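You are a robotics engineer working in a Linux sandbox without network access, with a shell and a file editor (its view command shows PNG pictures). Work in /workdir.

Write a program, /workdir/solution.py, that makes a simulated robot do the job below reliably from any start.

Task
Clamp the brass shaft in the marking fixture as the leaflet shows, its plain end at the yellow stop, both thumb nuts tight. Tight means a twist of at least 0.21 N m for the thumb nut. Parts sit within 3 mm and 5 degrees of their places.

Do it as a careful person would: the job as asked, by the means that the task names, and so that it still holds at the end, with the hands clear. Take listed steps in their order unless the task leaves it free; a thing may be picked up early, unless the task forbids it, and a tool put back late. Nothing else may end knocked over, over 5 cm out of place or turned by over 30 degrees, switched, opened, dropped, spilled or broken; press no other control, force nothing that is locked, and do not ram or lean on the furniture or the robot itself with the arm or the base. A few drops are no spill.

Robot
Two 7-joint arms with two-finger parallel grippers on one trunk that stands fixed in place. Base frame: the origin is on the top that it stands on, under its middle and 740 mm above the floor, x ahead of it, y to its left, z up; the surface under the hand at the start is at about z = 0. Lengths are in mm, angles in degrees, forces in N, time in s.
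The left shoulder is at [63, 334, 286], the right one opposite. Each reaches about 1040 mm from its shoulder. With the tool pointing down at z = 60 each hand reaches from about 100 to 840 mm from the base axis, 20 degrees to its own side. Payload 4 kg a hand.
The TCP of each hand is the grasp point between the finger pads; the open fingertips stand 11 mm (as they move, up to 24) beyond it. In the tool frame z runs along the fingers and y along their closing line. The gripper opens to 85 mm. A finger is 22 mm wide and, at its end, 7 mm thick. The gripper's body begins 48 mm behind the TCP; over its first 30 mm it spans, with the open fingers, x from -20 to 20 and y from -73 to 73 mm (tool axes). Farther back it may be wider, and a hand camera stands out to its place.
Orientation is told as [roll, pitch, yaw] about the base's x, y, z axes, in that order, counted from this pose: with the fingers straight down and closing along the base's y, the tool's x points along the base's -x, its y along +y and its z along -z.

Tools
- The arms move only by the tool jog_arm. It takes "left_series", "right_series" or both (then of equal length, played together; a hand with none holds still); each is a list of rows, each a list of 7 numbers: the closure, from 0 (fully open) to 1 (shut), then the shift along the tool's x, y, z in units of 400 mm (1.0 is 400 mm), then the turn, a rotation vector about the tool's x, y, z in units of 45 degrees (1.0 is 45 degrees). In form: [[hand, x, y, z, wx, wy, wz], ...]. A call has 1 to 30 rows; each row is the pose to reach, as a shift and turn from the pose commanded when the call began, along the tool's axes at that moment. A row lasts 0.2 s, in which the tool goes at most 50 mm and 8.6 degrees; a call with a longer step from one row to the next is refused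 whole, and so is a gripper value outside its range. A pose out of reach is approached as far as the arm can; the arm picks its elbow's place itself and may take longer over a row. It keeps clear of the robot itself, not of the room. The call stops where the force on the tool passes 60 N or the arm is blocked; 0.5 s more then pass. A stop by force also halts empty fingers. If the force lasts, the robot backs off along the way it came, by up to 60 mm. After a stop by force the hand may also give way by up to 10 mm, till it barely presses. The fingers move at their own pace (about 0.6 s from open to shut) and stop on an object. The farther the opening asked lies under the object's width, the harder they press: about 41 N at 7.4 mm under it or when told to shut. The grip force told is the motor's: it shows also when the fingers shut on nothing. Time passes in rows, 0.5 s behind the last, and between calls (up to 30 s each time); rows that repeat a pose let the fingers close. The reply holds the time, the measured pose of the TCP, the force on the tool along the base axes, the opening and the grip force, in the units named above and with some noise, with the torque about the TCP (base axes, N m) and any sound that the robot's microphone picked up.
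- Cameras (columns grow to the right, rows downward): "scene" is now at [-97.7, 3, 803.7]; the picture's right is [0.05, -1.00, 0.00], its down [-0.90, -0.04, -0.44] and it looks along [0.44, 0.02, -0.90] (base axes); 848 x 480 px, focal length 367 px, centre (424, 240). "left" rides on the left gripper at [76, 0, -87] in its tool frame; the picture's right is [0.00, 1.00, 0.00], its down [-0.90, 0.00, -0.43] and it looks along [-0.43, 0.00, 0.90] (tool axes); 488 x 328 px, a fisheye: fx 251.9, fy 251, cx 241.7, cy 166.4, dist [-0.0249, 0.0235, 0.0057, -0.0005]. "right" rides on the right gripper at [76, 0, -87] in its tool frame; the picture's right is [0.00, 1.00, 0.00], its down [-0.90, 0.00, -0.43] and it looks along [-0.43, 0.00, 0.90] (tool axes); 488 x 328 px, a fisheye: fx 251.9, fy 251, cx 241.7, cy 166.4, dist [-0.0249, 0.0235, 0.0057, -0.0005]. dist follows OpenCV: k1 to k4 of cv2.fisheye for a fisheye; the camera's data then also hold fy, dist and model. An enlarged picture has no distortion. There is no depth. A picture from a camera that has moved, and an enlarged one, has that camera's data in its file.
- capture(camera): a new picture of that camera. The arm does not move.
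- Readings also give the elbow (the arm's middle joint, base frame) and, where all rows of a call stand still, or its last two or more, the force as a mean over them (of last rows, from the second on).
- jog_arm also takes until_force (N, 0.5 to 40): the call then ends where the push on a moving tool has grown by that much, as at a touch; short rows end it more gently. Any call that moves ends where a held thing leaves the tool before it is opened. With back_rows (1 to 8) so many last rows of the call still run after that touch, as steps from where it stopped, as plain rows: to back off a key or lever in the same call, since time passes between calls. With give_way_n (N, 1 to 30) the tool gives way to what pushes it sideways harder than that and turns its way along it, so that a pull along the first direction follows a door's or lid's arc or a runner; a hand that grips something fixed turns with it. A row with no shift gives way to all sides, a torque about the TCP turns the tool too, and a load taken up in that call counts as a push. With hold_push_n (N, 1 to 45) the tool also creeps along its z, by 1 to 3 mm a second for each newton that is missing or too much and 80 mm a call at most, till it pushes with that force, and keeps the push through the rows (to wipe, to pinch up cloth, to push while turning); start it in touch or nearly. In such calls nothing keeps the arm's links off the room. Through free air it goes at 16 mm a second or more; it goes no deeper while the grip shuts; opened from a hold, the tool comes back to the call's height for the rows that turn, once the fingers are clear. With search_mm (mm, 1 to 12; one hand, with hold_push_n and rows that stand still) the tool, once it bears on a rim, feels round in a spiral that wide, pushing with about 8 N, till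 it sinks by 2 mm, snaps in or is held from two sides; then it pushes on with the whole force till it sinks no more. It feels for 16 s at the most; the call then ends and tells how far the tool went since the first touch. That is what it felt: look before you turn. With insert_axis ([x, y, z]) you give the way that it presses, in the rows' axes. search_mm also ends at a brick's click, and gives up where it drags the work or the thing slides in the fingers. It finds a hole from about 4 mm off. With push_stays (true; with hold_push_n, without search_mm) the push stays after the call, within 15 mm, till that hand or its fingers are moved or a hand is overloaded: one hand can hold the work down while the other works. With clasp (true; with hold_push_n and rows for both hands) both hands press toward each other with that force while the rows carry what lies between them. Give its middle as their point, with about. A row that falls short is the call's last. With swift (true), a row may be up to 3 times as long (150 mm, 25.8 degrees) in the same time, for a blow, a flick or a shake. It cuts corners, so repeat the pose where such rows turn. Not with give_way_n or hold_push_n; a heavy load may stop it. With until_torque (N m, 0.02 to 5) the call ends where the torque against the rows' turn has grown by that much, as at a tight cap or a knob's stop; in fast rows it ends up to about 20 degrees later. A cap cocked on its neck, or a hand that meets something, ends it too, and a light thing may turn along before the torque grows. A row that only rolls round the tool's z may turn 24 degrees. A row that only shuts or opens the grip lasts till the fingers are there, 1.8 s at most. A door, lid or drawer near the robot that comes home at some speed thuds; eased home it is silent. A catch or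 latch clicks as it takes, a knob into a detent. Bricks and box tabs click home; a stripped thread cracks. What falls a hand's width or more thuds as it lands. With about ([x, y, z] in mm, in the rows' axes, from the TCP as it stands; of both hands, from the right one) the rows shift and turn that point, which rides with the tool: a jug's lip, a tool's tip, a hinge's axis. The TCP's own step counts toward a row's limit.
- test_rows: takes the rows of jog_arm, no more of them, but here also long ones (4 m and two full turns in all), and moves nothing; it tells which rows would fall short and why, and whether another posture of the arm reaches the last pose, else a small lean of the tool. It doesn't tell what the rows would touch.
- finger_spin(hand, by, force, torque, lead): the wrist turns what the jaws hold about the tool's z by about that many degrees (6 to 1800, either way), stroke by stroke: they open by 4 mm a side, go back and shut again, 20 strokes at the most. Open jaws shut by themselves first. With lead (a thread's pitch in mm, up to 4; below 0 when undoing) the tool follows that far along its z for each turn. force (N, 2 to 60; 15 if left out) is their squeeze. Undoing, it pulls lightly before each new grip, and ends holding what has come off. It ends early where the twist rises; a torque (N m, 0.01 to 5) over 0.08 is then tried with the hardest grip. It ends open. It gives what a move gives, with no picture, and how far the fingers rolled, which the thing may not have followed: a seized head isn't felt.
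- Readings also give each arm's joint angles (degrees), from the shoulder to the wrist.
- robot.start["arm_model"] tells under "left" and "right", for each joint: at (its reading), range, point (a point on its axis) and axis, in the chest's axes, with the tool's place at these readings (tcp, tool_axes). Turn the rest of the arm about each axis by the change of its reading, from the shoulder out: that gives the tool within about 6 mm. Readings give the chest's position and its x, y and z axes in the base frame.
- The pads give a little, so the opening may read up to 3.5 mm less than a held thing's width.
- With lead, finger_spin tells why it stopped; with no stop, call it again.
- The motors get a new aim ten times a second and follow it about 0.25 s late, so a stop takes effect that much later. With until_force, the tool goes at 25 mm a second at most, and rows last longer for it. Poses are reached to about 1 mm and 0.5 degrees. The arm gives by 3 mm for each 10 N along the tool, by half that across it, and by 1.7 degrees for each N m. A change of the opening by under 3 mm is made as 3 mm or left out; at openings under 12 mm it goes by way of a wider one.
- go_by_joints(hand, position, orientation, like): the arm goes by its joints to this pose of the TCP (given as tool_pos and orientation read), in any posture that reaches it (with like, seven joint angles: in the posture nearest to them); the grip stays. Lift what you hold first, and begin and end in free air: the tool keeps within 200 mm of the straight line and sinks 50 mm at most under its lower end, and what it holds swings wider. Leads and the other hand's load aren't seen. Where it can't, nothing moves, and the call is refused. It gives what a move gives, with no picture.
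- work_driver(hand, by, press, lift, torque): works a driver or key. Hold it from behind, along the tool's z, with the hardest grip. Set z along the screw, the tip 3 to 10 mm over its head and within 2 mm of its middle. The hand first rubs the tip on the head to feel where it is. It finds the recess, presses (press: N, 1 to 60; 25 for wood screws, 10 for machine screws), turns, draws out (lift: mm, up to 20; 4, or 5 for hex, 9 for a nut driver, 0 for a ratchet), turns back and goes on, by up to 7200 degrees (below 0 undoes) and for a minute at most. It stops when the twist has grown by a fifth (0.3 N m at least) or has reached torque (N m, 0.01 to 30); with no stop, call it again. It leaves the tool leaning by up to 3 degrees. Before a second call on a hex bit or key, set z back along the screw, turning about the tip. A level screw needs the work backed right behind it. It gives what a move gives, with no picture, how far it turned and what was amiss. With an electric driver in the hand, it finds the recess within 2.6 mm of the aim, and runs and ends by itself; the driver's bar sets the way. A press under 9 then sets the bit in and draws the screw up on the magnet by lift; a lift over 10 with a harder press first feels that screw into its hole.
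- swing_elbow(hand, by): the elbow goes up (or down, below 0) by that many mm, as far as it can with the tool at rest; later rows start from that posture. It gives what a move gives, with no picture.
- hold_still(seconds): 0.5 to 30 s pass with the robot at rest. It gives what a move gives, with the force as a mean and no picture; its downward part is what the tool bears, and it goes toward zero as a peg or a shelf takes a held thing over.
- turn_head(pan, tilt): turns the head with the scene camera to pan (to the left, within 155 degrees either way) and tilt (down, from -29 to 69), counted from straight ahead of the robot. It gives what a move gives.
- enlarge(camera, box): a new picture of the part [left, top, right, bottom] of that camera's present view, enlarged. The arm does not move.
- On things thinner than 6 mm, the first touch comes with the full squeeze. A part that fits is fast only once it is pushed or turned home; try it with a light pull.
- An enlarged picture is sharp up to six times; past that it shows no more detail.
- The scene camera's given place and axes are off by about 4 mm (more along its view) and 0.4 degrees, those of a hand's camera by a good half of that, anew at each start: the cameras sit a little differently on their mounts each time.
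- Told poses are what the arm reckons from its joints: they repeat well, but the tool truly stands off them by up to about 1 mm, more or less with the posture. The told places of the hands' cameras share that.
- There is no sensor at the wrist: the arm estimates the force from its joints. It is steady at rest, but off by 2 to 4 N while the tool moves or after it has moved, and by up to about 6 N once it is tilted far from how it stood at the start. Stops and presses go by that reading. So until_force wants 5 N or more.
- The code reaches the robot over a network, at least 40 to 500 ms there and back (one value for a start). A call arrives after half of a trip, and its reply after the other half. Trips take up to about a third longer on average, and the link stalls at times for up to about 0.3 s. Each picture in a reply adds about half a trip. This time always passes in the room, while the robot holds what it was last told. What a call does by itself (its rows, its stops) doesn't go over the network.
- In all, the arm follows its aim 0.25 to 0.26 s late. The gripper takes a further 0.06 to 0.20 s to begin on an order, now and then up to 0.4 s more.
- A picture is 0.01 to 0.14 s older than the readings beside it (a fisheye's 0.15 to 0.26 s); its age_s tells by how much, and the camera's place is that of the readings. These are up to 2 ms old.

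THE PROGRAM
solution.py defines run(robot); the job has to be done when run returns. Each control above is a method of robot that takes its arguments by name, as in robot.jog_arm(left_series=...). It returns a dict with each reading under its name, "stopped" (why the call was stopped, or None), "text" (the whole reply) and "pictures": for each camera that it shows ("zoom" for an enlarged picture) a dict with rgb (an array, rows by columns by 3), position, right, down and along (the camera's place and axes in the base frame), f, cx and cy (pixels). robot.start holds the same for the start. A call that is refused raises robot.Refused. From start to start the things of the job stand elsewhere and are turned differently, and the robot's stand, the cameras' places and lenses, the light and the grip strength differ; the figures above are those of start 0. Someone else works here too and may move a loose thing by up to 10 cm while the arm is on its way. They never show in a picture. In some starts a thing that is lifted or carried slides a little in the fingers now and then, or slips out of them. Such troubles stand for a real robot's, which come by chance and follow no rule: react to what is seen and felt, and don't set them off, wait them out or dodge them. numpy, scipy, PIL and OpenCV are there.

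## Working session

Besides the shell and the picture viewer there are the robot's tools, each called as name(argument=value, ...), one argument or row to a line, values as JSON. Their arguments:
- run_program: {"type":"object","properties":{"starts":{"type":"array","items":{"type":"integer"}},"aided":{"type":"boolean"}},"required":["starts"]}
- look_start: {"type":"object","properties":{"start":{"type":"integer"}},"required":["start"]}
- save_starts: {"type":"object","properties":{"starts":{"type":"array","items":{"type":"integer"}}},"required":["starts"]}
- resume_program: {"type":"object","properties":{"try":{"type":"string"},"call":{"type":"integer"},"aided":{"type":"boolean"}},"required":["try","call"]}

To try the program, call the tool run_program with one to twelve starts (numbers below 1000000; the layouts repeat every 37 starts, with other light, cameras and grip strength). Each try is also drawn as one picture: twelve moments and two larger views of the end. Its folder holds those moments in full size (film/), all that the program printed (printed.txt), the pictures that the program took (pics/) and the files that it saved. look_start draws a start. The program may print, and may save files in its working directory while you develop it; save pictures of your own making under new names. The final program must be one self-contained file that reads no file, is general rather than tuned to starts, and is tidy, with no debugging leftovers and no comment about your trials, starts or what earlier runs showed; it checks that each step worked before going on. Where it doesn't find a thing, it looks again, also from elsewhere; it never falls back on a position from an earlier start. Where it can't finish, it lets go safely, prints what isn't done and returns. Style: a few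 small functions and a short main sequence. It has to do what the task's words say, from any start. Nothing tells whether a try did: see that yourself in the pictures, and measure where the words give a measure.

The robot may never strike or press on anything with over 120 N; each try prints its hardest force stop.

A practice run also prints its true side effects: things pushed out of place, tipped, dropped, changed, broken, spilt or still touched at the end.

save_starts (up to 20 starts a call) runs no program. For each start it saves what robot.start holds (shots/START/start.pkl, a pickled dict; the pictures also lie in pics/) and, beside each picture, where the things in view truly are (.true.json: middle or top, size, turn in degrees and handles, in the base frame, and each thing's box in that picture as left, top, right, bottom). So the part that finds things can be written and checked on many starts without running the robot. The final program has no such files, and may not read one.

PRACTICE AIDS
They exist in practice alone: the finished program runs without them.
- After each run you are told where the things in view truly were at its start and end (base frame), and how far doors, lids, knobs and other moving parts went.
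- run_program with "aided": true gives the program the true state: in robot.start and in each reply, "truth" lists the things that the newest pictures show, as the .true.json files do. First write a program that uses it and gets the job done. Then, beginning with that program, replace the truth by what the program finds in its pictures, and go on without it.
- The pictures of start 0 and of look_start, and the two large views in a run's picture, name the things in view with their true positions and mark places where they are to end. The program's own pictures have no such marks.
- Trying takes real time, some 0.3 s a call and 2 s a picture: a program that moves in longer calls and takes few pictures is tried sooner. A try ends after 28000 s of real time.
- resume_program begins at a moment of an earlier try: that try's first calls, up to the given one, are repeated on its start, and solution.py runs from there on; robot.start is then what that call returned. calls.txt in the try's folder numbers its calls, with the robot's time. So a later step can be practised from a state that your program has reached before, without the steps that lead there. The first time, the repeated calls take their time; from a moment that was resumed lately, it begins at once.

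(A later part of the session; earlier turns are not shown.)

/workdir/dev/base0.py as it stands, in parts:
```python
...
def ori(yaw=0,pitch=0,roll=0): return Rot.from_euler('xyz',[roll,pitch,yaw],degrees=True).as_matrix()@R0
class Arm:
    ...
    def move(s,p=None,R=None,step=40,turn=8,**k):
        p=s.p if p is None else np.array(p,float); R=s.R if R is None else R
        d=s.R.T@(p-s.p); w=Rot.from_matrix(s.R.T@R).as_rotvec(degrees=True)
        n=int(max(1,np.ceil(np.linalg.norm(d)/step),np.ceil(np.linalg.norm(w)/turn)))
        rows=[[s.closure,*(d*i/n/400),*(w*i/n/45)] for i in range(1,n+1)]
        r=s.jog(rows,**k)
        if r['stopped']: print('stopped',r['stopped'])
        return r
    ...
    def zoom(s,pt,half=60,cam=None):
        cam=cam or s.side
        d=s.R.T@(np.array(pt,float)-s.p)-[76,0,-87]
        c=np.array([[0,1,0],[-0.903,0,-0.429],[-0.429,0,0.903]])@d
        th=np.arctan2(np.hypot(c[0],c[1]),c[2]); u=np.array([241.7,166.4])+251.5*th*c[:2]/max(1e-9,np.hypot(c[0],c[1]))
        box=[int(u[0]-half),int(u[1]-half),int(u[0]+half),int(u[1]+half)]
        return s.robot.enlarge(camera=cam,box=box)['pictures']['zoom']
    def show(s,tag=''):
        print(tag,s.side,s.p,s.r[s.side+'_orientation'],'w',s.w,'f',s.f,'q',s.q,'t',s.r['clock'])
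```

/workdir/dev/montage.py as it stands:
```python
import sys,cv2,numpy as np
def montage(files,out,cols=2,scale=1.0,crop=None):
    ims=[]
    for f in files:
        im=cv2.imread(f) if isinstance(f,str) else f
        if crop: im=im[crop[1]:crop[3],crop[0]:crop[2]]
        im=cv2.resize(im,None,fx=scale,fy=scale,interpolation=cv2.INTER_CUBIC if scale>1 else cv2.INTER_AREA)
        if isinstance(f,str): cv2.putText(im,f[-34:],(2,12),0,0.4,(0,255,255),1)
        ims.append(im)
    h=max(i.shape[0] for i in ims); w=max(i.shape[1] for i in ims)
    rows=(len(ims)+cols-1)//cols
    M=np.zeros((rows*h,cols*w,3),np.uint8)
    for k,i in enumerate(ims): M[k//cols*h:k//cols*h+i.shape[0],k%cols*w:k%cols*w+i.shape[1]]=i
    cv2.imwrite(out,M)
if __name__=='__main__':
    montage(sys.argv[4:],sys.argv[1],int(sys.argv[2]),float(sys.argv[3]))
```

View /tmp/m1.png

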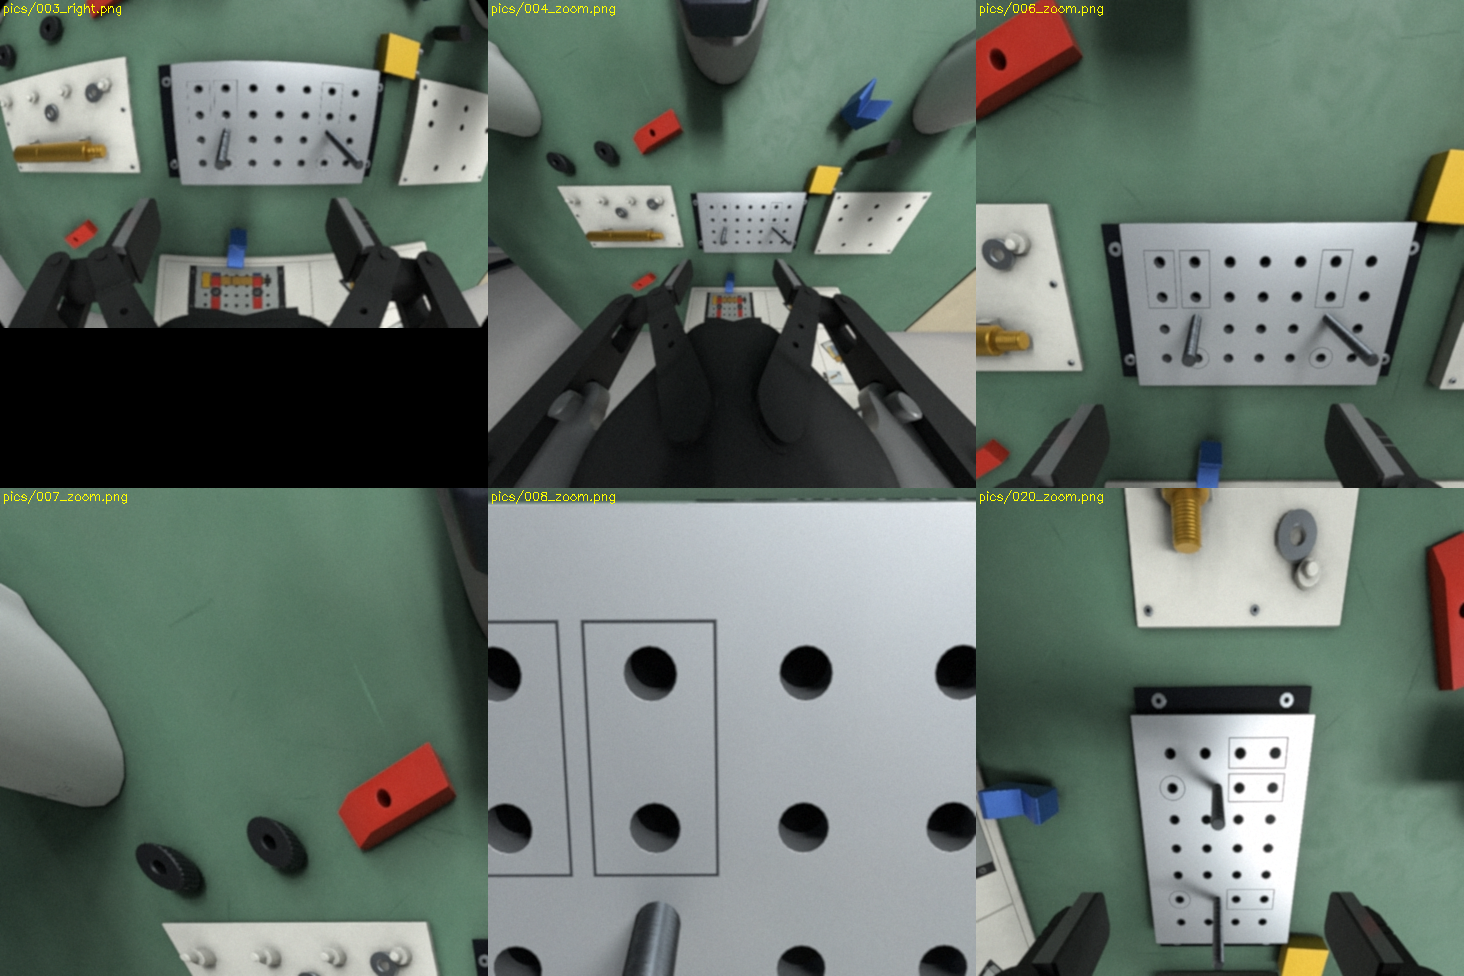

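```bash
cd /workdir; cat > dev/truth.py <<'E'
import json
def things(s):
    th={}
    for c in ('scene','left','right'):
        for t in json.load(open(f'/workdir/shots/{s%37}/pics/000_{c}.true.json'))['things']:
            th[(t['name'],tuple(t['centre']))]=t
    return [th[k] for k in sorted(th)]
E
cd dev; python3 - <<'E'
import numpy as np
from truth import things
for s in range(37):
    o=[]
    for t in things(s):
        if t['name']=='leaflet': continue
        c=np.array(t['centre'])
        dl=np.hypot(*(c[:2]-[60,330])); dr=np.hypot(*(c[:2]-[60,-330]))
        if not (245<dl<700 or 245<dr<700): o.append(f"{t['name'].split()[-1]}({c[0]:.0f},{c[1]:.0f} L{dl:.0f} R{dr:.0f})")
    print(s,' '.join(o))
E
cd ..; python3 - <<'E'
import pickle
for s in range(0,37,3):
    st=pickle.load(open(f'shots/{s}/start.pkl','rb'))
    print(s,st['left_tool_pos'],st['left_joint angles'],st['right_tool_pos'],st['right_joint angles'],st['head pan, tilt'],st['pictures']['scene']['f'],st['pictures']['left']['f'],st['pictures']['right']['cx'], st['chest position'], st['arm_model']['left']['point'][0])
E
```

```text
0 
1 strap(101,-423 L754 R102) washer(253,-452 L805 R228) washer(273,-398 L759 R224) nut(156,-438 L774 R144)
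2 
3 post(88,410 L85 R741)
4 washer(227,-418 L766 R189) nut(121,-432 L764 R119) nut(122,-488 L820 R170) shaft(275,-413 L773 R230)
5 strap(108,-487 L818 R164) nut(213,-441 L786 R189)
6 strap(66,-525 L855 R195) washer(254,-454 L808 R230) washer(267,-397 L756 R218) nut(97,-561 L892 R234) nut(207,-422 L766 R173)
7 washer(255,-452 L806 R230) washer(270,-371 L732 R214)
8 washer(283,-389 L753 R231) nut(158,-454 L790 R158)
9 washer(255,-381 L737 R202) washer(261,-450 L805 R234) nut(208,-518 L861 R239)
10 nut(210,-458 L802 R197) nut(236,-363 L715 R179)
11 
12 nut(254,-449 L803 R228)
13 washer(255,-381 L737 R202) nut(212,-443 L788 R189) shaft(296,-336 L707 R236)
14 washer(251,-419 L773 R211) washer(255,-381 L737 R202) nut(201,-526 L868 R241)
15 
16 nut(115,-434 L766 R118)
17 
18 
19 strap(175,-472 L810 R183) washer(255,-437 L791 R222) washer(269,-397 L756 R219)
20 block(227,410 L185 R759)
21 
22 
23 nut(178,-483 L822 R193)
24 washer(197,-405 L748 R156) nut(121,-418 L750 R107) nut(157,-486 L822 R184)
25 strap(125,-438 L771 R126) washer(277,-384 L746 R224) nut(159,-403 L740 R123)
26 strap(158,-547 L882 R238) washer(216,-396 L743 R169) nut(108,-448 L779 R127) nut(186,-495 L835 R208) shaft(275,-413 L773 R230)
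27 post(152,377 L103 R713)
28 nut(151,-382 L718 R105) block(159,410 L127 R747)
29 washer(282,-393 L756 R231) nut(156,-499 L835 R194) nut(180,-516 L854 R221)
30 
31 washer(243,-397 L750 R195) nut(192,-474 L815 R195)
32 strap(68,-564 L894 R234) strap(155,-416 L752 R128) washer(275,-376 L738 R220)
33 post(162,363 L107 R700)
34 nut(162,-394 L731 R120)
35 block(161,473 L175 R809)
36 washer(262,-458 L813 R239) washer(276,-397 L758 R226) nut(164,-488 L825 R189)
0 [485.0, 397.7, 343.4] [37.2, 28.1, 75.8, 82.1, -27.2, 90.3, -143.3] [376.0, 15.0, 360.9] [48.2, 21.4, 1.3, 69.9, -0.5, 88.8, 133.0] [2.7, 64.1] 366.8 251.9 241.7 [0.0, 0.0, 285.8] [60.0, 330.0, -128.3]
3 [448.2, 308.6, 343.3] [58.1, 21.2, 78.5, 89.6, -20.7, 86.1, -159.1] [454.4, -69.9, 377.9] [24.1, 23.0, -15.4, 65.4, 5.9, 92.4, 142.0] [4.3, 66.4] 360.5 251.9 241.7 [-0.0, -0.0, 285.8] [60.0, 330.0, -128.3]
6 [458.4, -35.0, 387.5] [43.5, 33.4, 2.8, 45.6, -1.6, 101.1, 138.5] [384.8, -495.6, 330.1] [1.3, 7.9, 33.3, 94.7, -4.5, 78.7, -147.4] [-28.6, 61.6] 394.4 251.9 241.7 [0.1, 0.1, 285.8] [60.0, 330.0, -128.3]
9 [455.0, -68.0, 387.0] [46.5, 37.4, 4.1, 38.5, -2.6, 104.2, 136.1] [401.9, -481.2, 335.5] [13.4, 10.2, 45.6, 92.7, -7.4, 80.3, -147.1] [-43.5, 64.6] 324.1 251.9 241.7 [0.1, -0.1, 285.8] [60.0, 330.0, -128.3]
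12 [431.4, 330.6, 367.6] [-53.7, 35.4, -96.2, 85.2, 35.5, 97.4, 141.4] [373.8, -40.2, 306.5] [37.2, 17.1, -7.4, 86.4, 2.2, 76.7, 135.3] [3.4, 68.5] 299.5 251.9 241.7 [-0.1, 0.2, 285.9] [60.0, 330.0, -128.3]
15 [480.8, 402.5, 290.4] [36.7, 29.5, 73.6, 90.5, -28.5, 81.5, -140.8] [364.4, -92.5, 384.7] [21.8, 11.0, -20.3, 80.7, 3.9, 89.0, 138.6] [10.0, 65.9] 354.5 251.9 241.7 [-0.0, -0.1, 285.9] [60.0, 330.0, -128.3]
18 [409.2, 475.2, 333.6] [19.9, 11.9, 53.1, 92.5, -9.6, 80.3, -145.7] [375.5, 20.4, 360.0] [48.6, 21.9, 1.3, 69.3, -0.6, 88.8, 132.6] [-5.1, 61.8] 296.8 251.9 241.7 [-0.0, -0.0, 285.8] [60.0, 330.0, -128.3]
21 [432.7, 155.4, 317.9] [-9.8, 20.8, -49.5, 86.6, 15.9, 79.9, 139.4] [402.3, -222.5, 310.4] [-37.6, 21.4, -74.8, 96.3, 21.0, 78.5, 139.5] [-7.1, 66.1] 343.1 251.9 241.7 [0.0, 0.1, 285.7] [60.0, 330.0, -128.3]
24 [542.7, 19.2, 305.9] [26.6, 39.0, -14.2, 51.8, 8.9, 90.1, 142.3] [413.0, -471.2, 326.5] [23.1, 13.4, 57.3, 93.3, -11.6, 79.7, -144.6] [-27.7, 57.6] 288.7 251.9 241.7 [-0.1, 0.0, 285.5] [60.0, 330.0, -128.3]
27 [406.6, 477.2, 321.2] [19.4, 12.1, 52.9, 94.6, -9.9, 78.2, -145.0] [375.3, 15.8, 333.1] [48.2, 21.7, 1.1, 74.5, -0.4, 83.8, 132.9] [20.6, 63.9] 341.4 251.9 241.7 [0.1, -0.1, 285.7] [60.0, 330.0, -128.3]
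30 [465.3, 280.7, 313.0] [-39.2, 30.6, -74.4, 87.5, 29.5, 84.3, 144.0] [421.6, -184.4, 324.3] [-13.8, 16.5, -47.1, 89.5, 12.2, 79.3, 145.6] [1.3, 68.8] 386.8 251.9 241.7 [0.1, 0.0, 285.8] [60.0, 330.0, -128.3]
33 [360.2, 481.6, 342.4] [-6.7, 3.2, 21.8, 96.9, -1.2, 80.1, -151.3] [372.0, 57.3, 258.0] [51.4, 27.8, 0.6, 79.0, -0.3, 73.2, 129.2] [19.9, 63.8] 292.1 251.9 241.7 [0.1, 0.1, 285.7] [60.0, 330.0, -128.3]
36 [542.3, -34.2, 300.8] [38.1, 43.6, 3.4, 42.7, -2.3, 93.7, 144.2] [472.1, -506.4, 333.9] [7.4, 22.2, 46.6, 79.8, -16.0, 84.6, -141.5] [-16.9, 53.8] 306.4 251.9 241.7 [-0.2, -0.0, 285.8] [60.0, 330.0, -128.3]
```

```bash
cd /workdir; cat dev/base0.py - > solution.py <<'E'
def run(robot):
    L=Arm(robot,'left'); A=Arm(robot,'right')
    log=[]
    def shot(arm,name,pt,half):
        arm.move()
        p=arm.zoom(pt,half); log.append((name,arm.side,arm.p.copy(),arm.R.copy(),arm.w,arm.q,p))
    L.move([330,520,330])
    A.move([300,-120,300])
    for yaw in (0,-60,-120,-180,-240,-290):
        R=ori(yaw)
        A.move(np.array([250,0,150])-R[:,0]*25,R); A.show()
        shot(A,'plate',[250,0,20],125)
    A.move(np.array([250,0,250]),ori(-180)); 
    for yaw in (-180,-90):
        R=ori(yaw)
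        A.move(np.array([250,0,110])+R[:,0]*110,R); A.show()
        shot(A,'plate',[250,0,40],110)
    for name,pt,yaws,z,back,half in (('stop',[174,177,10],(-135,-45),90,0,60),('vee',[87,190,20],(-122+0,),100,90,45),('post',[137,226,27],(-150,),110,100,45)):
        for yaw in yaws:
            R=ori(yaw)
            A.move(np.array([250,100,170]),R)
            A.move(np.array([pt[0],pt[1],170])+R[:,0]*back,R)
            A.move(np.array([pt[0],pt[1],z])+R[:,0]*back,R); A.show()
            shot(A,name,pt,half)
            A.move(A.p+[0,0,70])
    A.move([300,0,200],ori(-90))
    for name,pt,yaws,z,back,half in (('strap',[420,-242,8],(-57,-147,),70,0,75),('strap',[420,-242,8],(-57,),40,70,75),('shaft',[275,-213,23],(-180,),90,50,100),('washer',[229,-218,9],(-200,),70,60,45),('nut',[130,-201,8],(-250,),70,60,45)):
        for yaw in yaws:
            R=ori(yaw)
            A.move(A.p*[1,1,0]+[0,0,200],ori(-130))
            A.move(np.array([pt[0],pt[1],200])+R[:,0]*back,R)
            A.move(np.array([pt[0],pt[1],z])+R[:,0]*back,R); A.show()
            shot(A,name,pt,half)
    A.move(A.p*[1,1,0]+[0,0,200],ori(-130))
    A.move([300,-150,260],ori(-30))
    pickle.dump(log,open('log.pkl','wb'))
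E
```

```text
(no output)
```

run_program(
  starts=[3],
)

```text
start 3: the program crashed; ended at 8 s after 5 calls; force stops 0; side effects: none; picture: runs/006_start3/film.png
truly, at the start (base frame, mm): end stop middle [174.0, 177.0, 10.0], turned -45.0 degrees; turned brass shaft middle [275.0, -213.0, 23.0], turned -90.0 degrees; vee block middle [87.0, 190.0, 21.0], turned -32.0 degrees; heel post middle [137.0, 226.0, 27.0], turned 2.0 degrees; clamp strap middle [106.0, -111.0, 8.0], turned 22.0 degrees; thick washer middle [213.0, -149.0, 9.0], turned -91.0 degrees; vee block middle [404.0, 3.0, 21.0], turned -97.0 degrees; heel post middle [88.0, 410.0, 27.0], turned 162.0 degrees; clamp strap middle [420.0, -242.0, 8.0], turned 33.0 degrees; thick washer middle [229.0, -218.0, 9.0], turned -99.0 degrees; thumb nut middle [130.0, -201.0, 8.0], turned -15.0 degrees; thumb nut middle [144.0, -288.0, 8.0], turned -135.0 degrees; leaflet middle [539.0, 103.0, 133.0], turned -90.0 degrees
truly, at the end (base frame, mm): end stop middle [174.0, 177.0, 10.0], turned -45.0 degrees; turned brass shaft middle [275.0, -213.0, 23.0], turned -90.0 degrees; vee block middle [87.0, 190.0, 21.0], turned -32.0 degrees; heel post middle [137.0, 226.0, 27.0], turned 2.0 degrees; clamp strap middle [106.0, -111.0, 8.0], turned 22.0 degrees; thick washer middle [213.0, -149.0, 9.0], turned -91.0 degrees; vee block middle [404.0, 3.0, 21.0], turned -97.0 degrees; heel post middle [88.0, 410.0, 27.0], turned 162.0 degrees; clamp strap middle [420.0, -242.0, 8.0], turned 33.0 degrees; thick washer middle [229.0, -218.0, 9.0], turned -99.0 degrees; thumb nut middle [130.0, -201.0, 8.0], turned -15.0 degrees; thumb nut middle [144.0, -288.0, 8.0], turned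 -135.0 degrees; leaflet middle [539.0, 103.0, 133.0], turned -90.0 degrees
 right [274.5   0.4 150. ] [-0.1, 0.0, 0.0] w 85.2 f [-0.6  0.3 -0.1] q [41.4, 24.7, -20.9, 109.4, 11.6, 48.1, 111.7] t 6.3
Traceback (most recent call last):
  File "solution.py", line 48, in run
    shot(A,'plate',[250,0,20],125)
    ~~~~^^^^^^^^^^^^^^^^^^^^^^^^^^
  File "solution.py", line 42, in shot
    p=arm.zoom(pt,half); log.append((name,arm.side,arm.p.copy(),arm.R.copy(),arm.w,arm.q,p))
  File "solution.py", line 34, in zoom
    return s.robot.enlarge(camera=cam,box=box)['pictures']['zoom']
           ~~~~~~~~~~~~~~~^^^^^^^^^^^^^^^^^^^^
Refused: -11 is not a number from 0 to 328
```

```bash
cd /workdir; sed -i 's/box=\[int(u\[0\]-half),int(u\[1\]-half),int(u\[0\]+half),int(u\[1\]+half)\]/box=[max(0,int(u[0]-half)),max(0,int(u[1]-half)),min(488,int(u[0]+half)),min(328,int(u[1]+half))]/' dev/base0.py solution.py; grep -c "max(0,int" solution.py
```

```text
1
```

run_program(
  starts=[3],
)

```text
start 3: the program ran to its end; ended at 149 s after 84 calls; force stops 0; side effects: none; picture: runs/007_start3/film.png
truly, at the start (base frame, mm): end stop middle [174.0, 177.0, 10.0], turned -45.0 degrees; turned brass shaft middle [275.0, -213.0, 23.0], turned -90.0 degrees; vee block middle [87.0, 190.0, 21.0], turned -32.0 degrees; heel post middle [137.0, 226.0, 27.0], turned 2.0 degrees; clamp strap middle [106.0, -111.0, 8.0], turned 22.0 degrees; thick washer middle [213.0, -149.0, 9.0], turned -91.0 degrees; vee block middle [404.0, 3.0, 21.0], turned -97.0 degrees; heel post middle [88.0, 410.0, 27.0], turned 162.0 degrees; clamp strap middle [420.0, -242.0, 8.0], turned 33.0 degrees; thick washer middle [229.0, -218.0, 9.0], turned -99.0 degrees; thumb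 nut middle [130.0, -201.0, 8.0], turned -15.0 degrees; thumb nut middle [144.0, -288.0, 8.0], turned -135.0 degrees; leaflet middle [539.0, 103.0, 133.0], turned -90.0 degrees
truly, at the end (base frame, mm): end stop middle [174.0, 177.0, 10.0], turned -45.0 degrees; turned brass shaft middle [275.0, -213.0, 23.0], turned -90.0 degrees; vee block middle [87.0, 190.0, 21.0], turned -32.0 degrees; heel post middle [137.0, 226.0, 27.0], turned 2.0 degrees; clamp strap middle [106.0, -111.0, 8.0], turned 22.0 degrees; thick washer middle [213.0, -149.0, 9.0], turned -91.0 degrees; vee block middle [404.0, 3.0, 21.0], turned -97.0 degrees; heel post middle [88.0, 410.0, 27.0], turned 162.0 degrees; clamp strap middle [460.0, -161.0, 8.0], turned 34.0 degrees; thick washer middle [229.0, -218.0, 9.0], turned -99.0 degrees; thumb nut middle [130.0, -201.0, 8.0], turned -15.0 degrees; thumb nut middle [144.0, -288.0, 8.0], turned -135.0 degrees; leaflet middle [539.0, 103.0, 133.0], turned -90.0 degrees
 right [ 2.743e+02 -1.000e-01  1.500e+02] [-0.1, 0.0, 0.1] w 85.2 f [-0.2  0.4 -0.1] q [41.5, 24.6, -20.7, 109.5, 11.5, 48.0, 111.8] t 6.3
 right [262.5 -21.2 150.5] [-0.2, 0.1, -60.0] w 85.2 f [-0.6 -0.4 -1.2] q [50.7, 20.6, -7.3, 114.1, 3.4, 45.6, 60.0] t 10.7
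 right [238.  -22.2 149.7] [-0.1, 0.2, -120.3] w 85.2 f [-0.1 -0.9 -0.7] q [65.8, 18.6, 7.7, 117.3, -3.6, 44.2, 3.9] t 15.2
 right [224.7   0.8 149.9] [0.1, -0.1, 180.0] w 85.2 f [ 0.  -0.4 -0.5] q [78.8, 20.7, 20.2, 114.8, -9.8, 46.2, -53.0] t 19.6
 right [237.   21.6 150.6] [0.0, 0.1, 119.9] w 85.2 f [-0.2 -0.6 -0.3] q [89.8, 25.4, 36.4, 110.9, -19.3, 49.9, -103.5] t 24.1
 right [259.1  23.5 150.1] [-0.1, 0.0, 69.8] w 85.2 f [-0.1 -0.5  0.2] q [95.5, 30.2, 50.1, 109.2, -28.4, 53.8, -142.0] t 28.3
 right [360.6  -1.1 108.4] [-0.1, 0.1, 179.9] w 85.2 f [ 0.3 -0.8 -0.1] q [64.0, 33.4, 24.3, 103.8, -18.2, 46.5, -30.7] t 36.1
 right [249.7 109.1 109.5] [0.0, -0.3, -89.8] w 85.2 f [ 0.1 -0.5  0.1] q [66.3, 35.6, -0.3, 96.0, 0.4, 48.6, 23.4] t 41.4
 right [173.2 177.6  90.8] [0.1, 0.0, -134.9] w 85.2 f [-0.8  0.7 -0.7] q [84.1, 41.5, 11.2, 88.6, -9.5, 50.8, -24.5] t 49.9
 right [174.3 177.4  89.7] [-0.1, 0.0, -45.0] w 85.2 f [ 0.8  0.2 -0.8] q [71.1, 42.2, -10.0, 88.0, 8.6, 50.6, 51.0] t 60.3
 right [152.2 241.9 167.2] [0.2, 0.2, -122.0] w 85.2 f [-0.1 -0.7 -0.8] q [85.3, 43.0, 8.7, 69.1, -6.1, 68.3, -18.6] t 70.0
 right [222.9 275.9 110.2] [0.2, 0.2, -149.9] w 85.2 f [-0.5  0.3 -0.6] q [81.0, 53.3, 14.1, 59.5, -11.9, 68.5, -38.0] t 79.1
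 right [ 420.5 -243.    69.3] [-0.1, -0.3, -57.2] w 85.2 f [-0.6  0.5  0.3] q [17.4, 30.1, 5.2, 119.5, -4.6, 30.5, 113.8] t 92.9
 right [ 419.9 -242.4   70.9] [-0.2, 0.0, -146.9] w 85.2 f [-0.3 -1.  -0.8] q [30.6, 31.1, 23.6, 120.0, -22.6, 33.3, 42.2] t 101.8
 right [ 382.2 -183.9   39.3] [-0.1, 0.0, -56.9] w 85.2 f [-1.1 -1.   0.5] q [29.6, 33.2, 7.3, 123.7, -9.8, 23.7, 108.6] t 110.3
 right [ 324.8 -213.8   90.3] [0.4, -0.4, -179.9] w 85.2 f [-0.9 -0.4 -0.9] q [51.5, 23.0, 35.7, 133.2, -25.7, 30.9, 4.7] t 119.2
 right [ 284.3 -239.7   68.6] [0.3, 0.1, 159.8] w 85.2 f [-0.2 -1.  -1.5] q [42.2, 21.9, 25.7, 142.7, -27.7, 19.6, -12.0] t 128.0
 right [ 163.7 -256.   198.1] [0.3, -0.3, 121.3] w 85.2 f [-1.2 -1.5  0.3] q [32.0, -17.9, -1.5, 142.5, -0.9, 55.7, -91.6] t 137.9
```

```bash
cd /workdir/runs/007_start3; python3 - <<'E'
import pickle,sys,cv2
sys.path.insert(0,'/workdir/dev')
from montage import montage
log=pickle.load(open('log.pkl','rb'))
ims=[l[6]['rgb'][:,:,::-1].copy() for l in log]
montage(ims[6:18],'/tmp/m1.png',4,1)
E
```

```text
(no output)
```

View /tmp/m1.png

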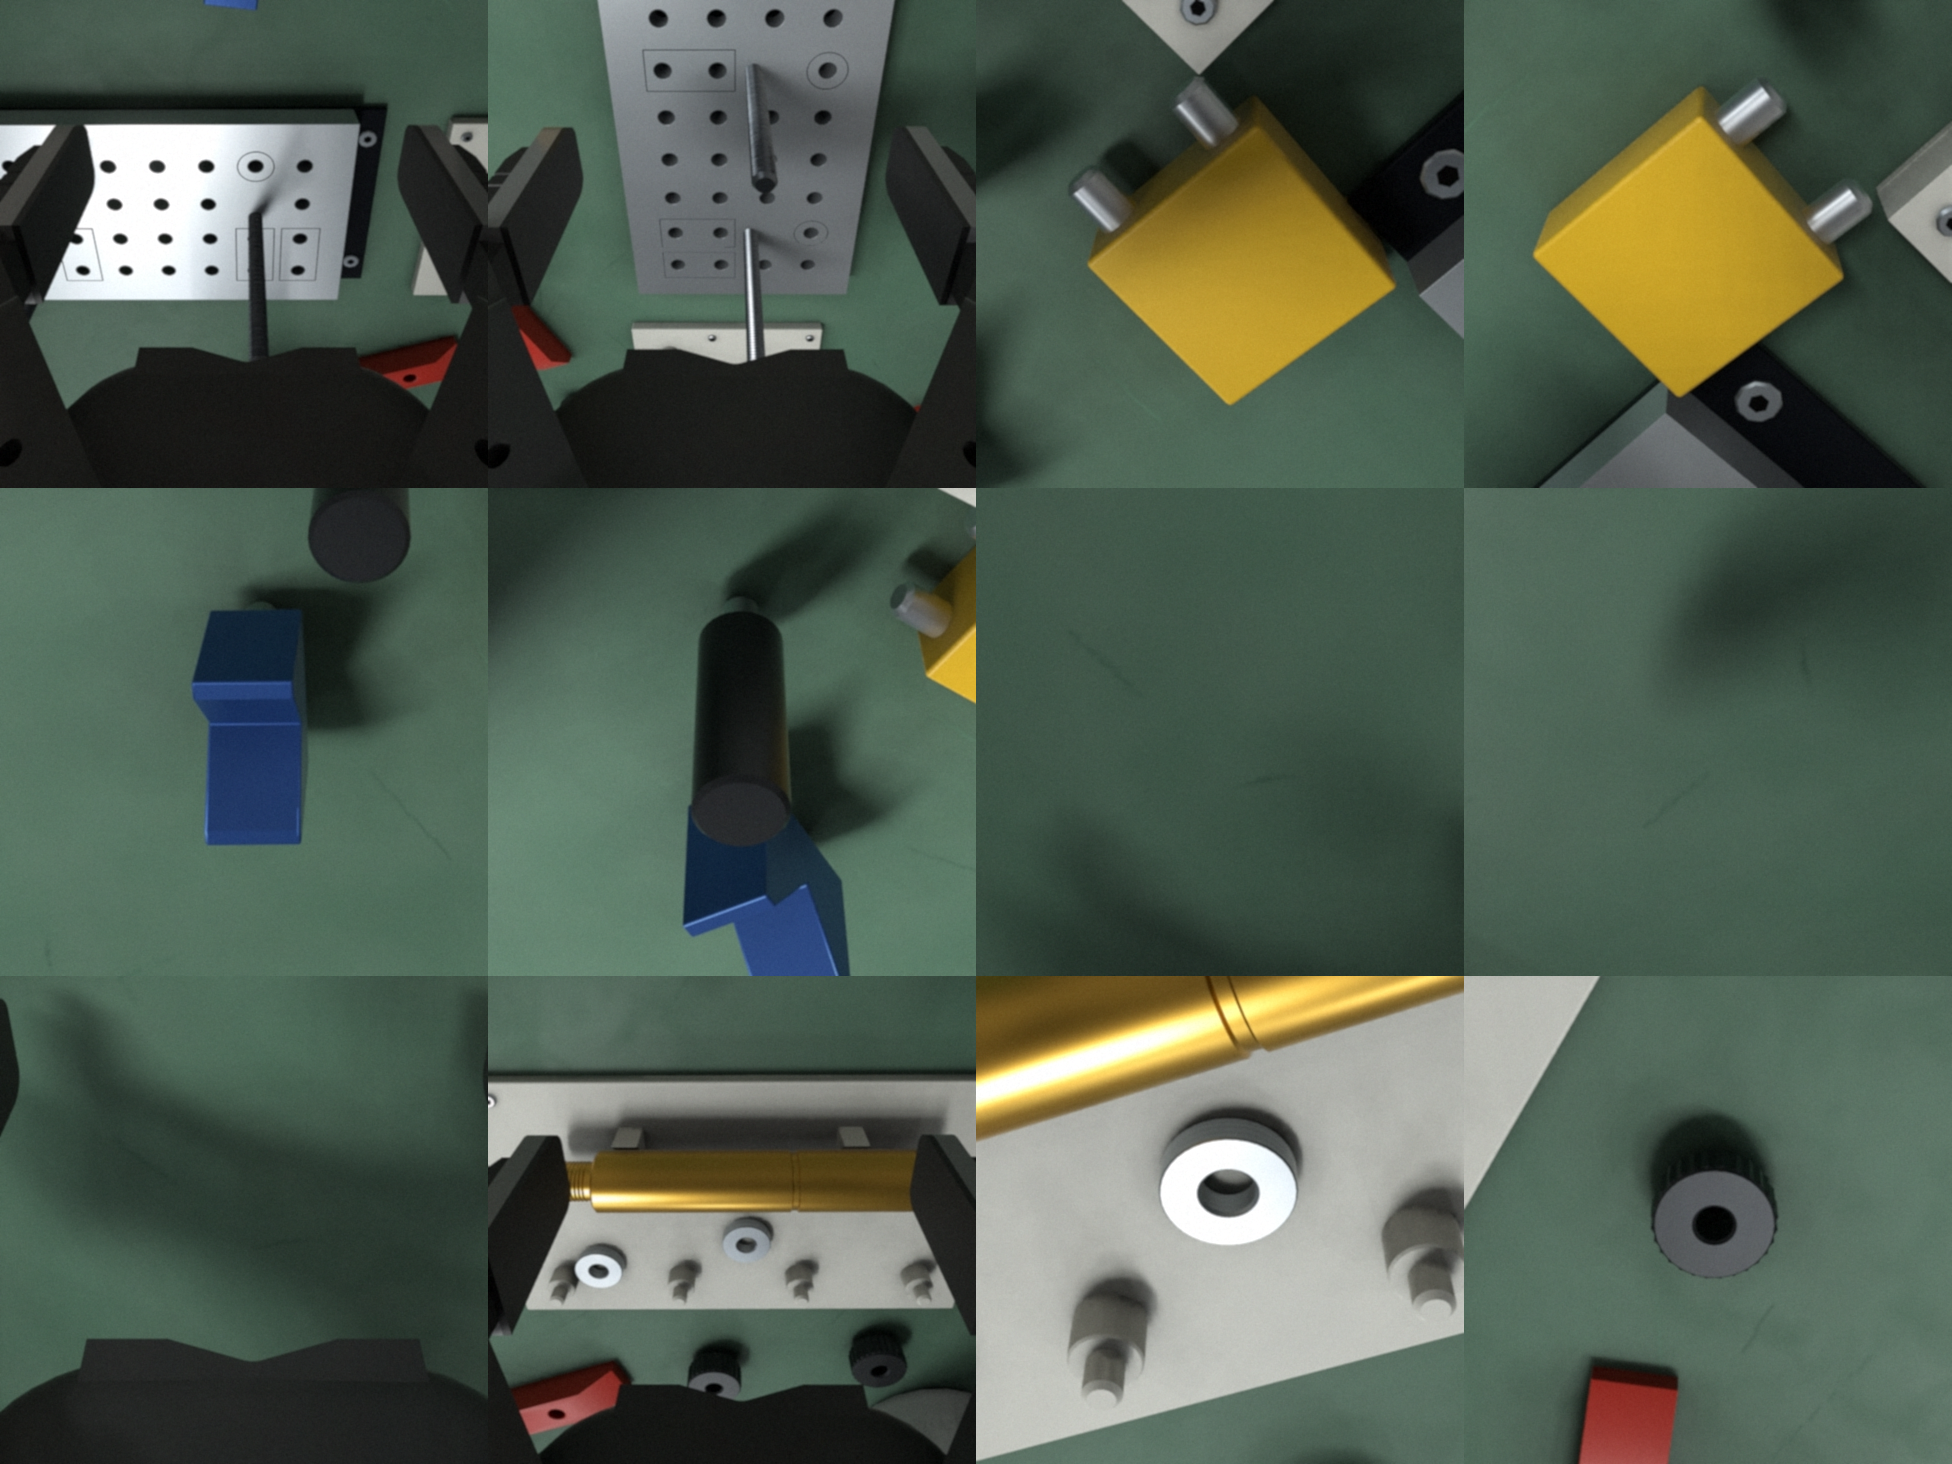

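```bash
cd /workdir; mkdir -p src; cat > src/a_geom.py <<'E'
import itertools

import cv2
import numpy as np
from scipy.optimize import least_squares
from scipy.spatial import ConvexHull
from scipy.spatial.transform import Rotation

# ---------------------------------------------------------------- poses (4 x 4; mm, degrees)

X, Y, Z = np.eye(3)


def unit(v):
    return v / (np.linalg.norm(v, axis=-1, keepdims=True) + 1e-12)


def pose(at=(0, 0, 0), turn=(0, 0, 0)):
    """The pose with this origin and this rotation vector."""
    T = np.eye(4)
    T[:3, :3] = cv2.Rodrigues(np.radians(np.asarray(turn, float)))[0]
    T[:3, 3] = at
    return T


def frame(at, y, z):
    """The pose with this origin and z axis whose y axis is nearest to the given one."""
    z = unit(np.asarray(z, float))
    x = unit(np.cross(y, z))
    T = pose(at)
    T[:3, :3] = np.column_stack([x, np.cross(z, x), z])
    return T


def inv(T):
    out = np.eye(4)
    out[:3, :3] = T[:3, :3].T
    out[:3, 3] = -T[:3, 3] @ T[:3, :3]
    return out


def apply(T, points):
    return np.asarray(points, float) @ T[:3, :3].T + T[:3, 3]


def turn_of(T):
    return Rotation.from_matrix(T[:3, :3]).as_rotvec(degrees=True)


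def angle(a, b):
    return np.degrees(np.arccos(np.clip(unit(a) @ unit(b), -1, 1)))


def dist(a, b):
    return np.linalg.norm(np.subtract(a, b), axis=-1)


def steps(a, b, gap):
    """Evenly spread values or points between a and b, the ends left out."""
    n = max(1, round(float(np.linalg.norm(np.subtract(b, a))) / gap))
    return np.linspace(a, b, 2 * n + 1)[1::2]


E
cat > src/b_shape.py <<'E'
# ---------------------------------------------------------------- shapes

class Shape:
    """A rigid thing as samples of its edges (to fit it to pictures) and as convex solids."""

    def __init__(self, gap=2.0):
        self.gap, self.solids, self.corners = gap, [], []
        self.edges = np.zeros((0, 13))      # middle of the rounding, tangent, both faces' normals, radius

    def edge(self, points, tangent, n1, n2, radius):
        columns = [np.broadcast_to(c, points.shape) for c in (tangent, n1, n2)]
        self.edges = np.vstack([self.edges, np.column_stack([points, *columns, np.full(len(points), radius)])])

    def rounded(self, points, tangent, n1, n2, radius):
        inward = (n1 + n2) / (1 + np.sum(n1 * n2, axis=-1, keepdims=True))
        self.edge(points - radius * inward, tangent, n1, n2, radius)

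    def solid(self, corners):
        self.corners.append(np.asarray(corners, float))
        self.solids.append(np.unique(ConvexHull(corners).equations.round(5), axis=0))
        return self

    def box(self, low, high):
        return self.solid(list(itertools.product(*zip(low, high))))

    def prism(self, outline, width, radius, pieces=None):
        """An outline (x, z; counter-clockwise) drawn out along y; pieces are its convex parts."""
        P = np.array([[x, 0, z] for x, z in outline], float)
        tangents = unit(np.roll(P, -1, 0) - P)
        normals = np.cross(Y, tangents)
        for i, p in enumerate(P):
            for side in (-Y, Y):
                along = steps(p, P[(i + 1) % len(P)], self.gap) + side * width / 2
                self.rounded(along, tangents[i], normals[i], side, radius)
            if tangents[i] @ normals[i - 1] < -0.3:
                self.rounded(steps(p - Y * width / 2, p + Y * width / 2, self.gap), Y, normals[i - 1], normals[i], radius)
        for piece in pieces or [range(len(P))]:
            self.solid([P[i] + side * width / 2 for i in piece for side in (-Y, Y)])
        return self

    def circle(self, axis, radius):
        a = steps(0, 2 * np.pi, min(self.gap / radius, 0.5))
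        u = unit(np.cross(axis, [0.3, 0.9, 0.1]))
        return np.outer(np.cos(a), u) + np.outer(np.sin(a), np.cross(axis, u))

    def rod(self, a, b, radius, bevel=(0.0, 0.0)):
        """A cylinder from a to b; an end whose bevel is None shows no rim."""
        a, b = np.array(a, float), np.array(b, float)
        axis = unit(b - a)
        out = self.circle(axis, radius)
        for end, normal, r in ((a, -axis, bevel[0]), (b, axis, bevel[1])):
            if r is not None:
                self.rounded(end + radius * out, np.cross(axis, out), normal, out, r)
        for side in (-1, 1):
            self.edge(steps(a, b, self.gap), side * axis, 0, 0, radius)
        out = out[np.linspace(0, len(out), 12, endpoint=False).astype(int)]
        return self.solid(np.vstack([a + radius * out, b + radius * out]))

    def hole(self, at, normal, radius):
        out = self.circle(normal, radius)
        self.edge(np.asarray(at) + radius * out, np.cross(normal, out), normal, normal, 0)
        return self

    def outline(self, eye):
        """Points and tangents of the edges that face the eye, and which of them are silhouette."""
        mid, tangent, n1, n2 = (self.edges[:, i:i + 3] for i in (0, 3, 6, 9))
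        radius, sight = self.edges[:, 12:], eye - mid
        f1, f2 = (np.sum(n * sight, axis=1) > 0 for n in (n1, n2))
        limb = ~n1.any(axis=1)
        side = unit(np.cross(tangent, sight))
        side[np.sum(side * (n1 + n2), axis=1) < 0] *= -1
        rim = limb | (f1 != f2)
        points = mid + radius * np.where(rim[:, None], side, unit(n1 + n2))
        keep = limb | f1 | f2
        keep[keep] = ~self.hides(points[keep], eye, 0.7)
        return points[keep], tangent[keep], rim[keep]

    def hides(self, points, eye, inset=0.0):
        """Which of the points lie behind this shape, seen from the eye."""
        hidden = np.zeros(len(points), bool)
        for planes in self.solids:
            start = points @ planes[:, :3].T + planes[:, 3] + inset
            rate = (eye - points) @ planes[:, :3].T
            t = -start / np.where(np.abs(rate) < 1e-9, 1e-9, rate)
            enter = np.where(rate <= -1e-9, t, 0).max(axis=1, initial=0)
            hidden |= enter < np.where(rate > -1e-9, t, 1).min(axis=1, initial=1)
        return hidden

    def clearance(self, points):
        """How far each point lies outside the shape, at least."""
        return np.min([(points @ p[:, :3].T + p[:, 3]).max(axis=-1) for p in self.solids], axis=0)


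E
cat > src/c_view.py <<'E'
# ---------------------------------------------------------------- pictures and fitting

class View:
    """An enlarged picture with its camera's pose; things is what is known to stand in the way."""

    def __init__(self, picture, mount=np.eye(4)):
        self.rgb = np.asarray(picture["rgb"], np.float32)
        self.f, self.centre = picture["f"], np.array([picture["cx"], picture["cy"]]) - 0.5
        self.told = frame(picture["position"], picture["down"], picture["along"])
        self.T, self.things = self.told @ mount, []
        smooth = cv2.GaussianBlur(self.rgb, (0, 0), 0.8)
        light = cv2.GaussianBlur(self.rgb.mean(axis=2), (0, 0), 5)[..., None] + 25
        self.gx = cv2.Sobel(smooth, -1, 1, 0, scale=1 / 8) / light
        self.gy = cv2.Sobel(smooth, -1, 0, 1, scale=1 / 8) / light

    def project(self, points, T=None):
        c = apply(inv(self.T if T is None else T), points)
        return c[..., :2] / np.maximum(c[..., 2:], 1.0) * self.f + self.centre

    def on_level(self, pixels, z):
        """Where the rays through these pixels meet the height z."""
        flat = (np.asarray(pixels, float) - self.centre) / self.f
        rays = flat @ self.T[:3, :2].T + self.T[:3, 2]
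        return self.T[:3, 3] + rays * ((z - self.T[2, 3]) / np.minimum(rays[..., 2:], -1e-3))

    def shows(self, points, margin=3):
        """Which of the points are in the picture and not behind a known thing."""
        u = self.project(points)
        seen = ((u > margin) & (u < np.array(self.rgb.shape[1::-1]) - margin)).all(axis=1)
        for shape, T in self.things:
            seen[seen] = ~shape.hides(apply(inv(T), points[seen]), apply(inv(T), self.T[:3, 3]), -0.7)
        return seen

    def expect(self, shape, T):
        """The shape's visible edge points, their pixels, the edges' normals there and their weights."""
        points, tangents, rim = shape.outline(apply(inv(T), self.T[:3, 3]))
        seen = self.shows(apply(T, points))
        points, tangents = points[seen], tangents[seen]
        u = self.project(apply(T, points))
        along = unit(self.project(apply(T, points + 0.1 * tangents)) - u)
        return points, u, along[:, ::-1] * [1, -1], np.where(rim[seen], 1.0, 0.6)

    def edginess(self, pixels, normals):
        """From 0 to 1: how clear an edge with this normal lies at each pixel (n x m x 2)."""
        gx, gy = (cv2.remap(g, pixels.astype(np.float32), None, cv2.INTER_LINEAR) for g in (self.gx, self.gy))
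        nx, ny = normals[:, 0, None, None], normals[:, 1, None, None]
        across = np.linalg.norm(gx * nx + gy * ny, axis=2)
        along = np.linalg.norm(gx * ny - gy * nx, axis=2)
        strength = np.maximum(across - 0.7 * along, 0)
        return strength / (strength + 0.04)

    def match(self, shape, T, reach):
        """For each visible edge point, the picture's edge that lies within reach (pixels) of it."""
        points, u, normals, weights = self.expect(shape, T)
        if not len(points):
            return points, u, normals, weights, weights
        s = np.arange(-np.ceil(reach) - 1, np.ceil(reach) + 1.1, 0.5)
        e = self.edginess(u[:, None] + s[:, None] * normals[:, None], normals)
        peaks = (e[:, 1:-1] >= e[:, :-2]) & (e[:, 1:-1] > e[:, 2:])
        k = np.argmax(peaks * e[:, 1:-1] ** 2 * np.exp(-(s[1:-1] / reach) ** 2), axis=1)
        before, best, after = (e[np.arange(len(k)), k + i] for i in (0, 1, 2))
        shift = s[k + 1] + np.clip(0.25 * (after - before) / (2 * best - before - after + 1e-9), -0.5, 0.5)
        return points, u + shift[:, None] * normals, normals, weights, best * peaks.any(axis=1)


E
cat > dev/lib.py <<'E'
import glob
exec(''.join(open(f).read() for f in sorted(glob.glob('/workdir/src/[a-c]_*.py'))))
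def draw(view,items,scale=1):
    im=cv2.resize(view.rgb[:,:,::-1].astype(np.uint8),None,fx=scale,fy=scale,interpolation=cv2.INTER_CUBIC)
    for sh,T in items:
        _,u,_,w=view.expect(sh,T)
        for p,ww in zip(u,w): cv2.circle(im,tuple(np.round(((p+.5)*scale-.5)*8).astype(int)),6,(255,0,255) if ww==1 else (255,255,0),-1,cv2.LINE_AA,3)
    return im
E
cat > dev/cal1.py <<'E'
from lib import *
import pickle
from montage import montage
log=pickle.load(open('/workdir/runs/007_start3/log.pkl','rb'))
views=[View(l[6]) for l in log if l[0]=='plate']
def plate(r=4.2):
    s=Shape(1.5)
    for i in range(4):
        for j in range(7):
            if not(i==2 and j in(1,5)): s.hole([25*i-37.5,25*j-75,0],Z,r)
    return s
P=plate()
x=np.array([250,0,16,0,0,0,0,0,0,0.])
for reach in (14,14,8,8,4,2,2):
    T=pose(x[:3],[0,0,x[3]])
    for v in views: v.T=v.told@pose(x[4:7],x[7:])
    M=[v.match(P,T,reach) for v in views]
    def res(x):
        T=pose(x[:3],[0,0,x[3]]); m=pose(x[4:7],x[7:])
        return np.concatenate([np.sum((v.project(apply(T,p),v.told@m)-u)*n,1)*e for v,(p,u,n,w,e) in zip(views,M)])
    r=least_squares(res,x,loss='cauchy',f_scale=reach/4); x=r.x
    print(x.round(2),np.median(abs(r.fun)))
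T=pose(x[:3],[0,0,x[3]]); m=pose(x[4:7],x[7:])
for v in views:
    v.T=v.told@m
    p,u,n,w,e=v.match(P,T,3)
    r=least_squares(lambda d:np.sum((v.project(apply(pose(d[:3])@T@pose(turn=d[3:]),p))-u)*n,1)*e,np.zeros(6),loss='cauchy',f_scale=.3)
    c=np.round((p[:,:2]+[12.5,0])/25)*25-[12.5,0]; out=np.c_[unit(p[:,:2]-c),np.zeros(len(p))]
    r2=least_squares(lambda d:np.sum((v.project(apply(pose(d[:3])@T@pose(turn=d[3:6]),p+out*d[6]))-u)*n,1)*e,np.zeros(7),loss='cauchy',f_scale=.3)
    print(r.x.round(2),np.median(abs(r.fun)).round(3),r2.x[6].round(2),np.median(e).round(2),v.f)
pickle.dump((T,m),open('/tmp/cal3.pkl','wb'))
montage([draw(v,[(P,T)]) for v in views[:3]],'/tmp/m1.png',3,1)
E
cd dev; python3 cal1.py
```

```text
[ 2.5089e+02 -1.0000e+00 -1.8523e+02 -1.6000e-01  1.2800e+00 -7.3280e+01
  1.7774e+02  3.0000e+00 -1.3000e-01 -3.6000e-01] 1.6547966346377474
[ 2.5133e+02 -2.0900e+00 -3.5940e+02 -7.0000e-02  2.9400e+00 -1.4429e+02
  3.3558e+02  3.8300e+00 -3.6000e-01 -7.1000e-01] 1.8176955105732726
[ 2.5118e+02 -2.9200e+00 -5.3999e+02 -1.7000e-01  7.6200e+00 -2.2265e+02
  4.9988e+02  3.6300e+00 -1.3400e+00 -1.0300e+00] 0.965440452789577
[ 2.5154e+02 -3.7800e+00 -6.5058e+02  4.0000e-02  1.1730e+01 -2.7061e+02
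  6.0115e+02  3.4400e+00 -2.2400e+00 -1.4700e+00] 0.9686649552913503
[ 2.5183e+02 -4.0200e+00 -6.9304e+02  1.3000e-01  1.4060e+01 -2.8981e+02
  6.4001e+02  3.1700e+00 -2.7900e+00 -1.6300e+00] 0.4149610332680994
[ 2.5195e+02 -4.0400e+00 -7.2282e+02  2.6000e-01  1.3890e+01 -3.0313e+02
  6.6700e+02  3.0400e+00 -2.7500e+00 -1.6700e+00] 0.1376794065311609
[ 2.5204e+02 -4.0900e+00 -7.4464e+02  3.8000e-01  1.3440e+01 -3.1259e+02
  6.8683e+02  3.0100e+00 -2.6300e+00 -1.6900e+00] 0.13606162211459338
[-0.04 -0.03  2.76 -0.48  2.4   0.34] 0.491 -0.49 0.89 371.2
[-0.19 -0.88  1.65  2.07  0.87  0.25] 0.502 -0.5 0.87 371.2
[ 1.46 -0.36 -0.11  2.09  1.64 -0.46] 0.299 0.29 0.22 371.1
[ 0.4   0.73 -0.42 -1.34 -2.01 -0.02] 0.116 -0.11 0.14 371.2
[ 0.92  0.68  0.73 -2.14  7.53 -0.19] 0.108 -0.26 0.11 371.2
[-0.03 -0.78 -1.95  0.87 -1.7   0.37] 0.569 -0.63 0.88 371.2
[ 1.19  0.26  1.59  0.3  -1.07  0.77] 0.123 -0.17 0.11 437.7
[ 0.08 -0.5  -0.44 -0.14  0.41 -0.25] 0.21 0.02 0.2 437.7
```

```bash
cd /workdir/dev; cat >> lib.py <<'E'
np.set_printoptions(suppress=True,linewidth=200)
E
python3 - <<'E'
s=open('cal1.py').read()
s=s.replace("for reach in (14,14,8,8,4,2,2):","""best=[]
for z in range(8,30,2):
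  for dx in range(-6,7,2):
    for dy in range(-6,7,2):
      T=pose([250+dx,dy,z]); sc=0
      for v in views[:6:2]:
          sc+=v.match(P,T,2)[4].mean()
      best.append((sc,250+dx,dy,z))
print(sorted(best)[-4:]); x[:3]=max(best)[1:]
for reach in (8,8,6,4,2,2):""").replace("zip(views,M)])","zip(views,M)]+[x[4:7]/3,x[7:]/.3])")
open('cal1.py','w').write(s)
E
python3 cal1.py
```

```text
[(np.float64(1.2912163769324125), 254, -4, 8), (np.float64(1.3027559011072372), 254, -6, 12), (np.float64(1.3193933292544775), 254, -4, 10), (np.float64(1.3408561103293326), 254, -6, 10)]
[253.71  -5.55  19.06   0.34  -5.45   1.93  -1.69  -0.31   1.07   0.12] 0.9113312525157019
[253.69  -5.63  19.01   0.06  -1.09   3.38  -0.5    0.08  -0.05   0.12] 0.7383701757237745
[253.7   -5.64  18.54   0.01  -0.36   3.7   -0.02   0.2   -0.24   0.12] 0.6713788883063782
[253.7   -5.67  17.8    0.01  -0.42   2.91   0.6    0.09  -0.22   0.13] 0.6138326932604936
[253.81  -5.8   17.48   0.11  -0.92   2.69   0.68   0.06  -0.1    0.05] 0.4749147774230006
[253.84  -5.8   17.71   0.11  -0.98   2.72   0.49   0.04  -0.08   0.03] 0.4583793884642665
[ 0.01 -0.28 -1.02  0.61  0.64  0.25] 0.372 -0.44 0.9 371.2
[ 0.15 -0.02 -0.26  0.82  1.21  0.06] 0.404 -0.41 0.9 371.2
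[ 0.29 -0.02 -0.09  0.44  0.03  0.03] 0.365 -0.43 0.92 371.1
[-0.09 -0.12 -0.42  0.46 -0.32 -0.06] 0.433 -0.49 0.92 371.2
[-0.42  0.26 -0.26 -0.88 -0.22  0.08] 0.473 -0.48 0.92 371.2
[ 0.22 -0.03 -0.2   0.13  0.6  -0.01] 0.416 -0.51 0.92 371.2
[-0.   -0.02  0.04 -0.06 -0.04  0.  ] 0.396 -0.46 0.92 437.7
[ 0.11 -0.46 -0.43  0.17  0.13 -0.12] 0.371 -0.34 0.85 437.7
```

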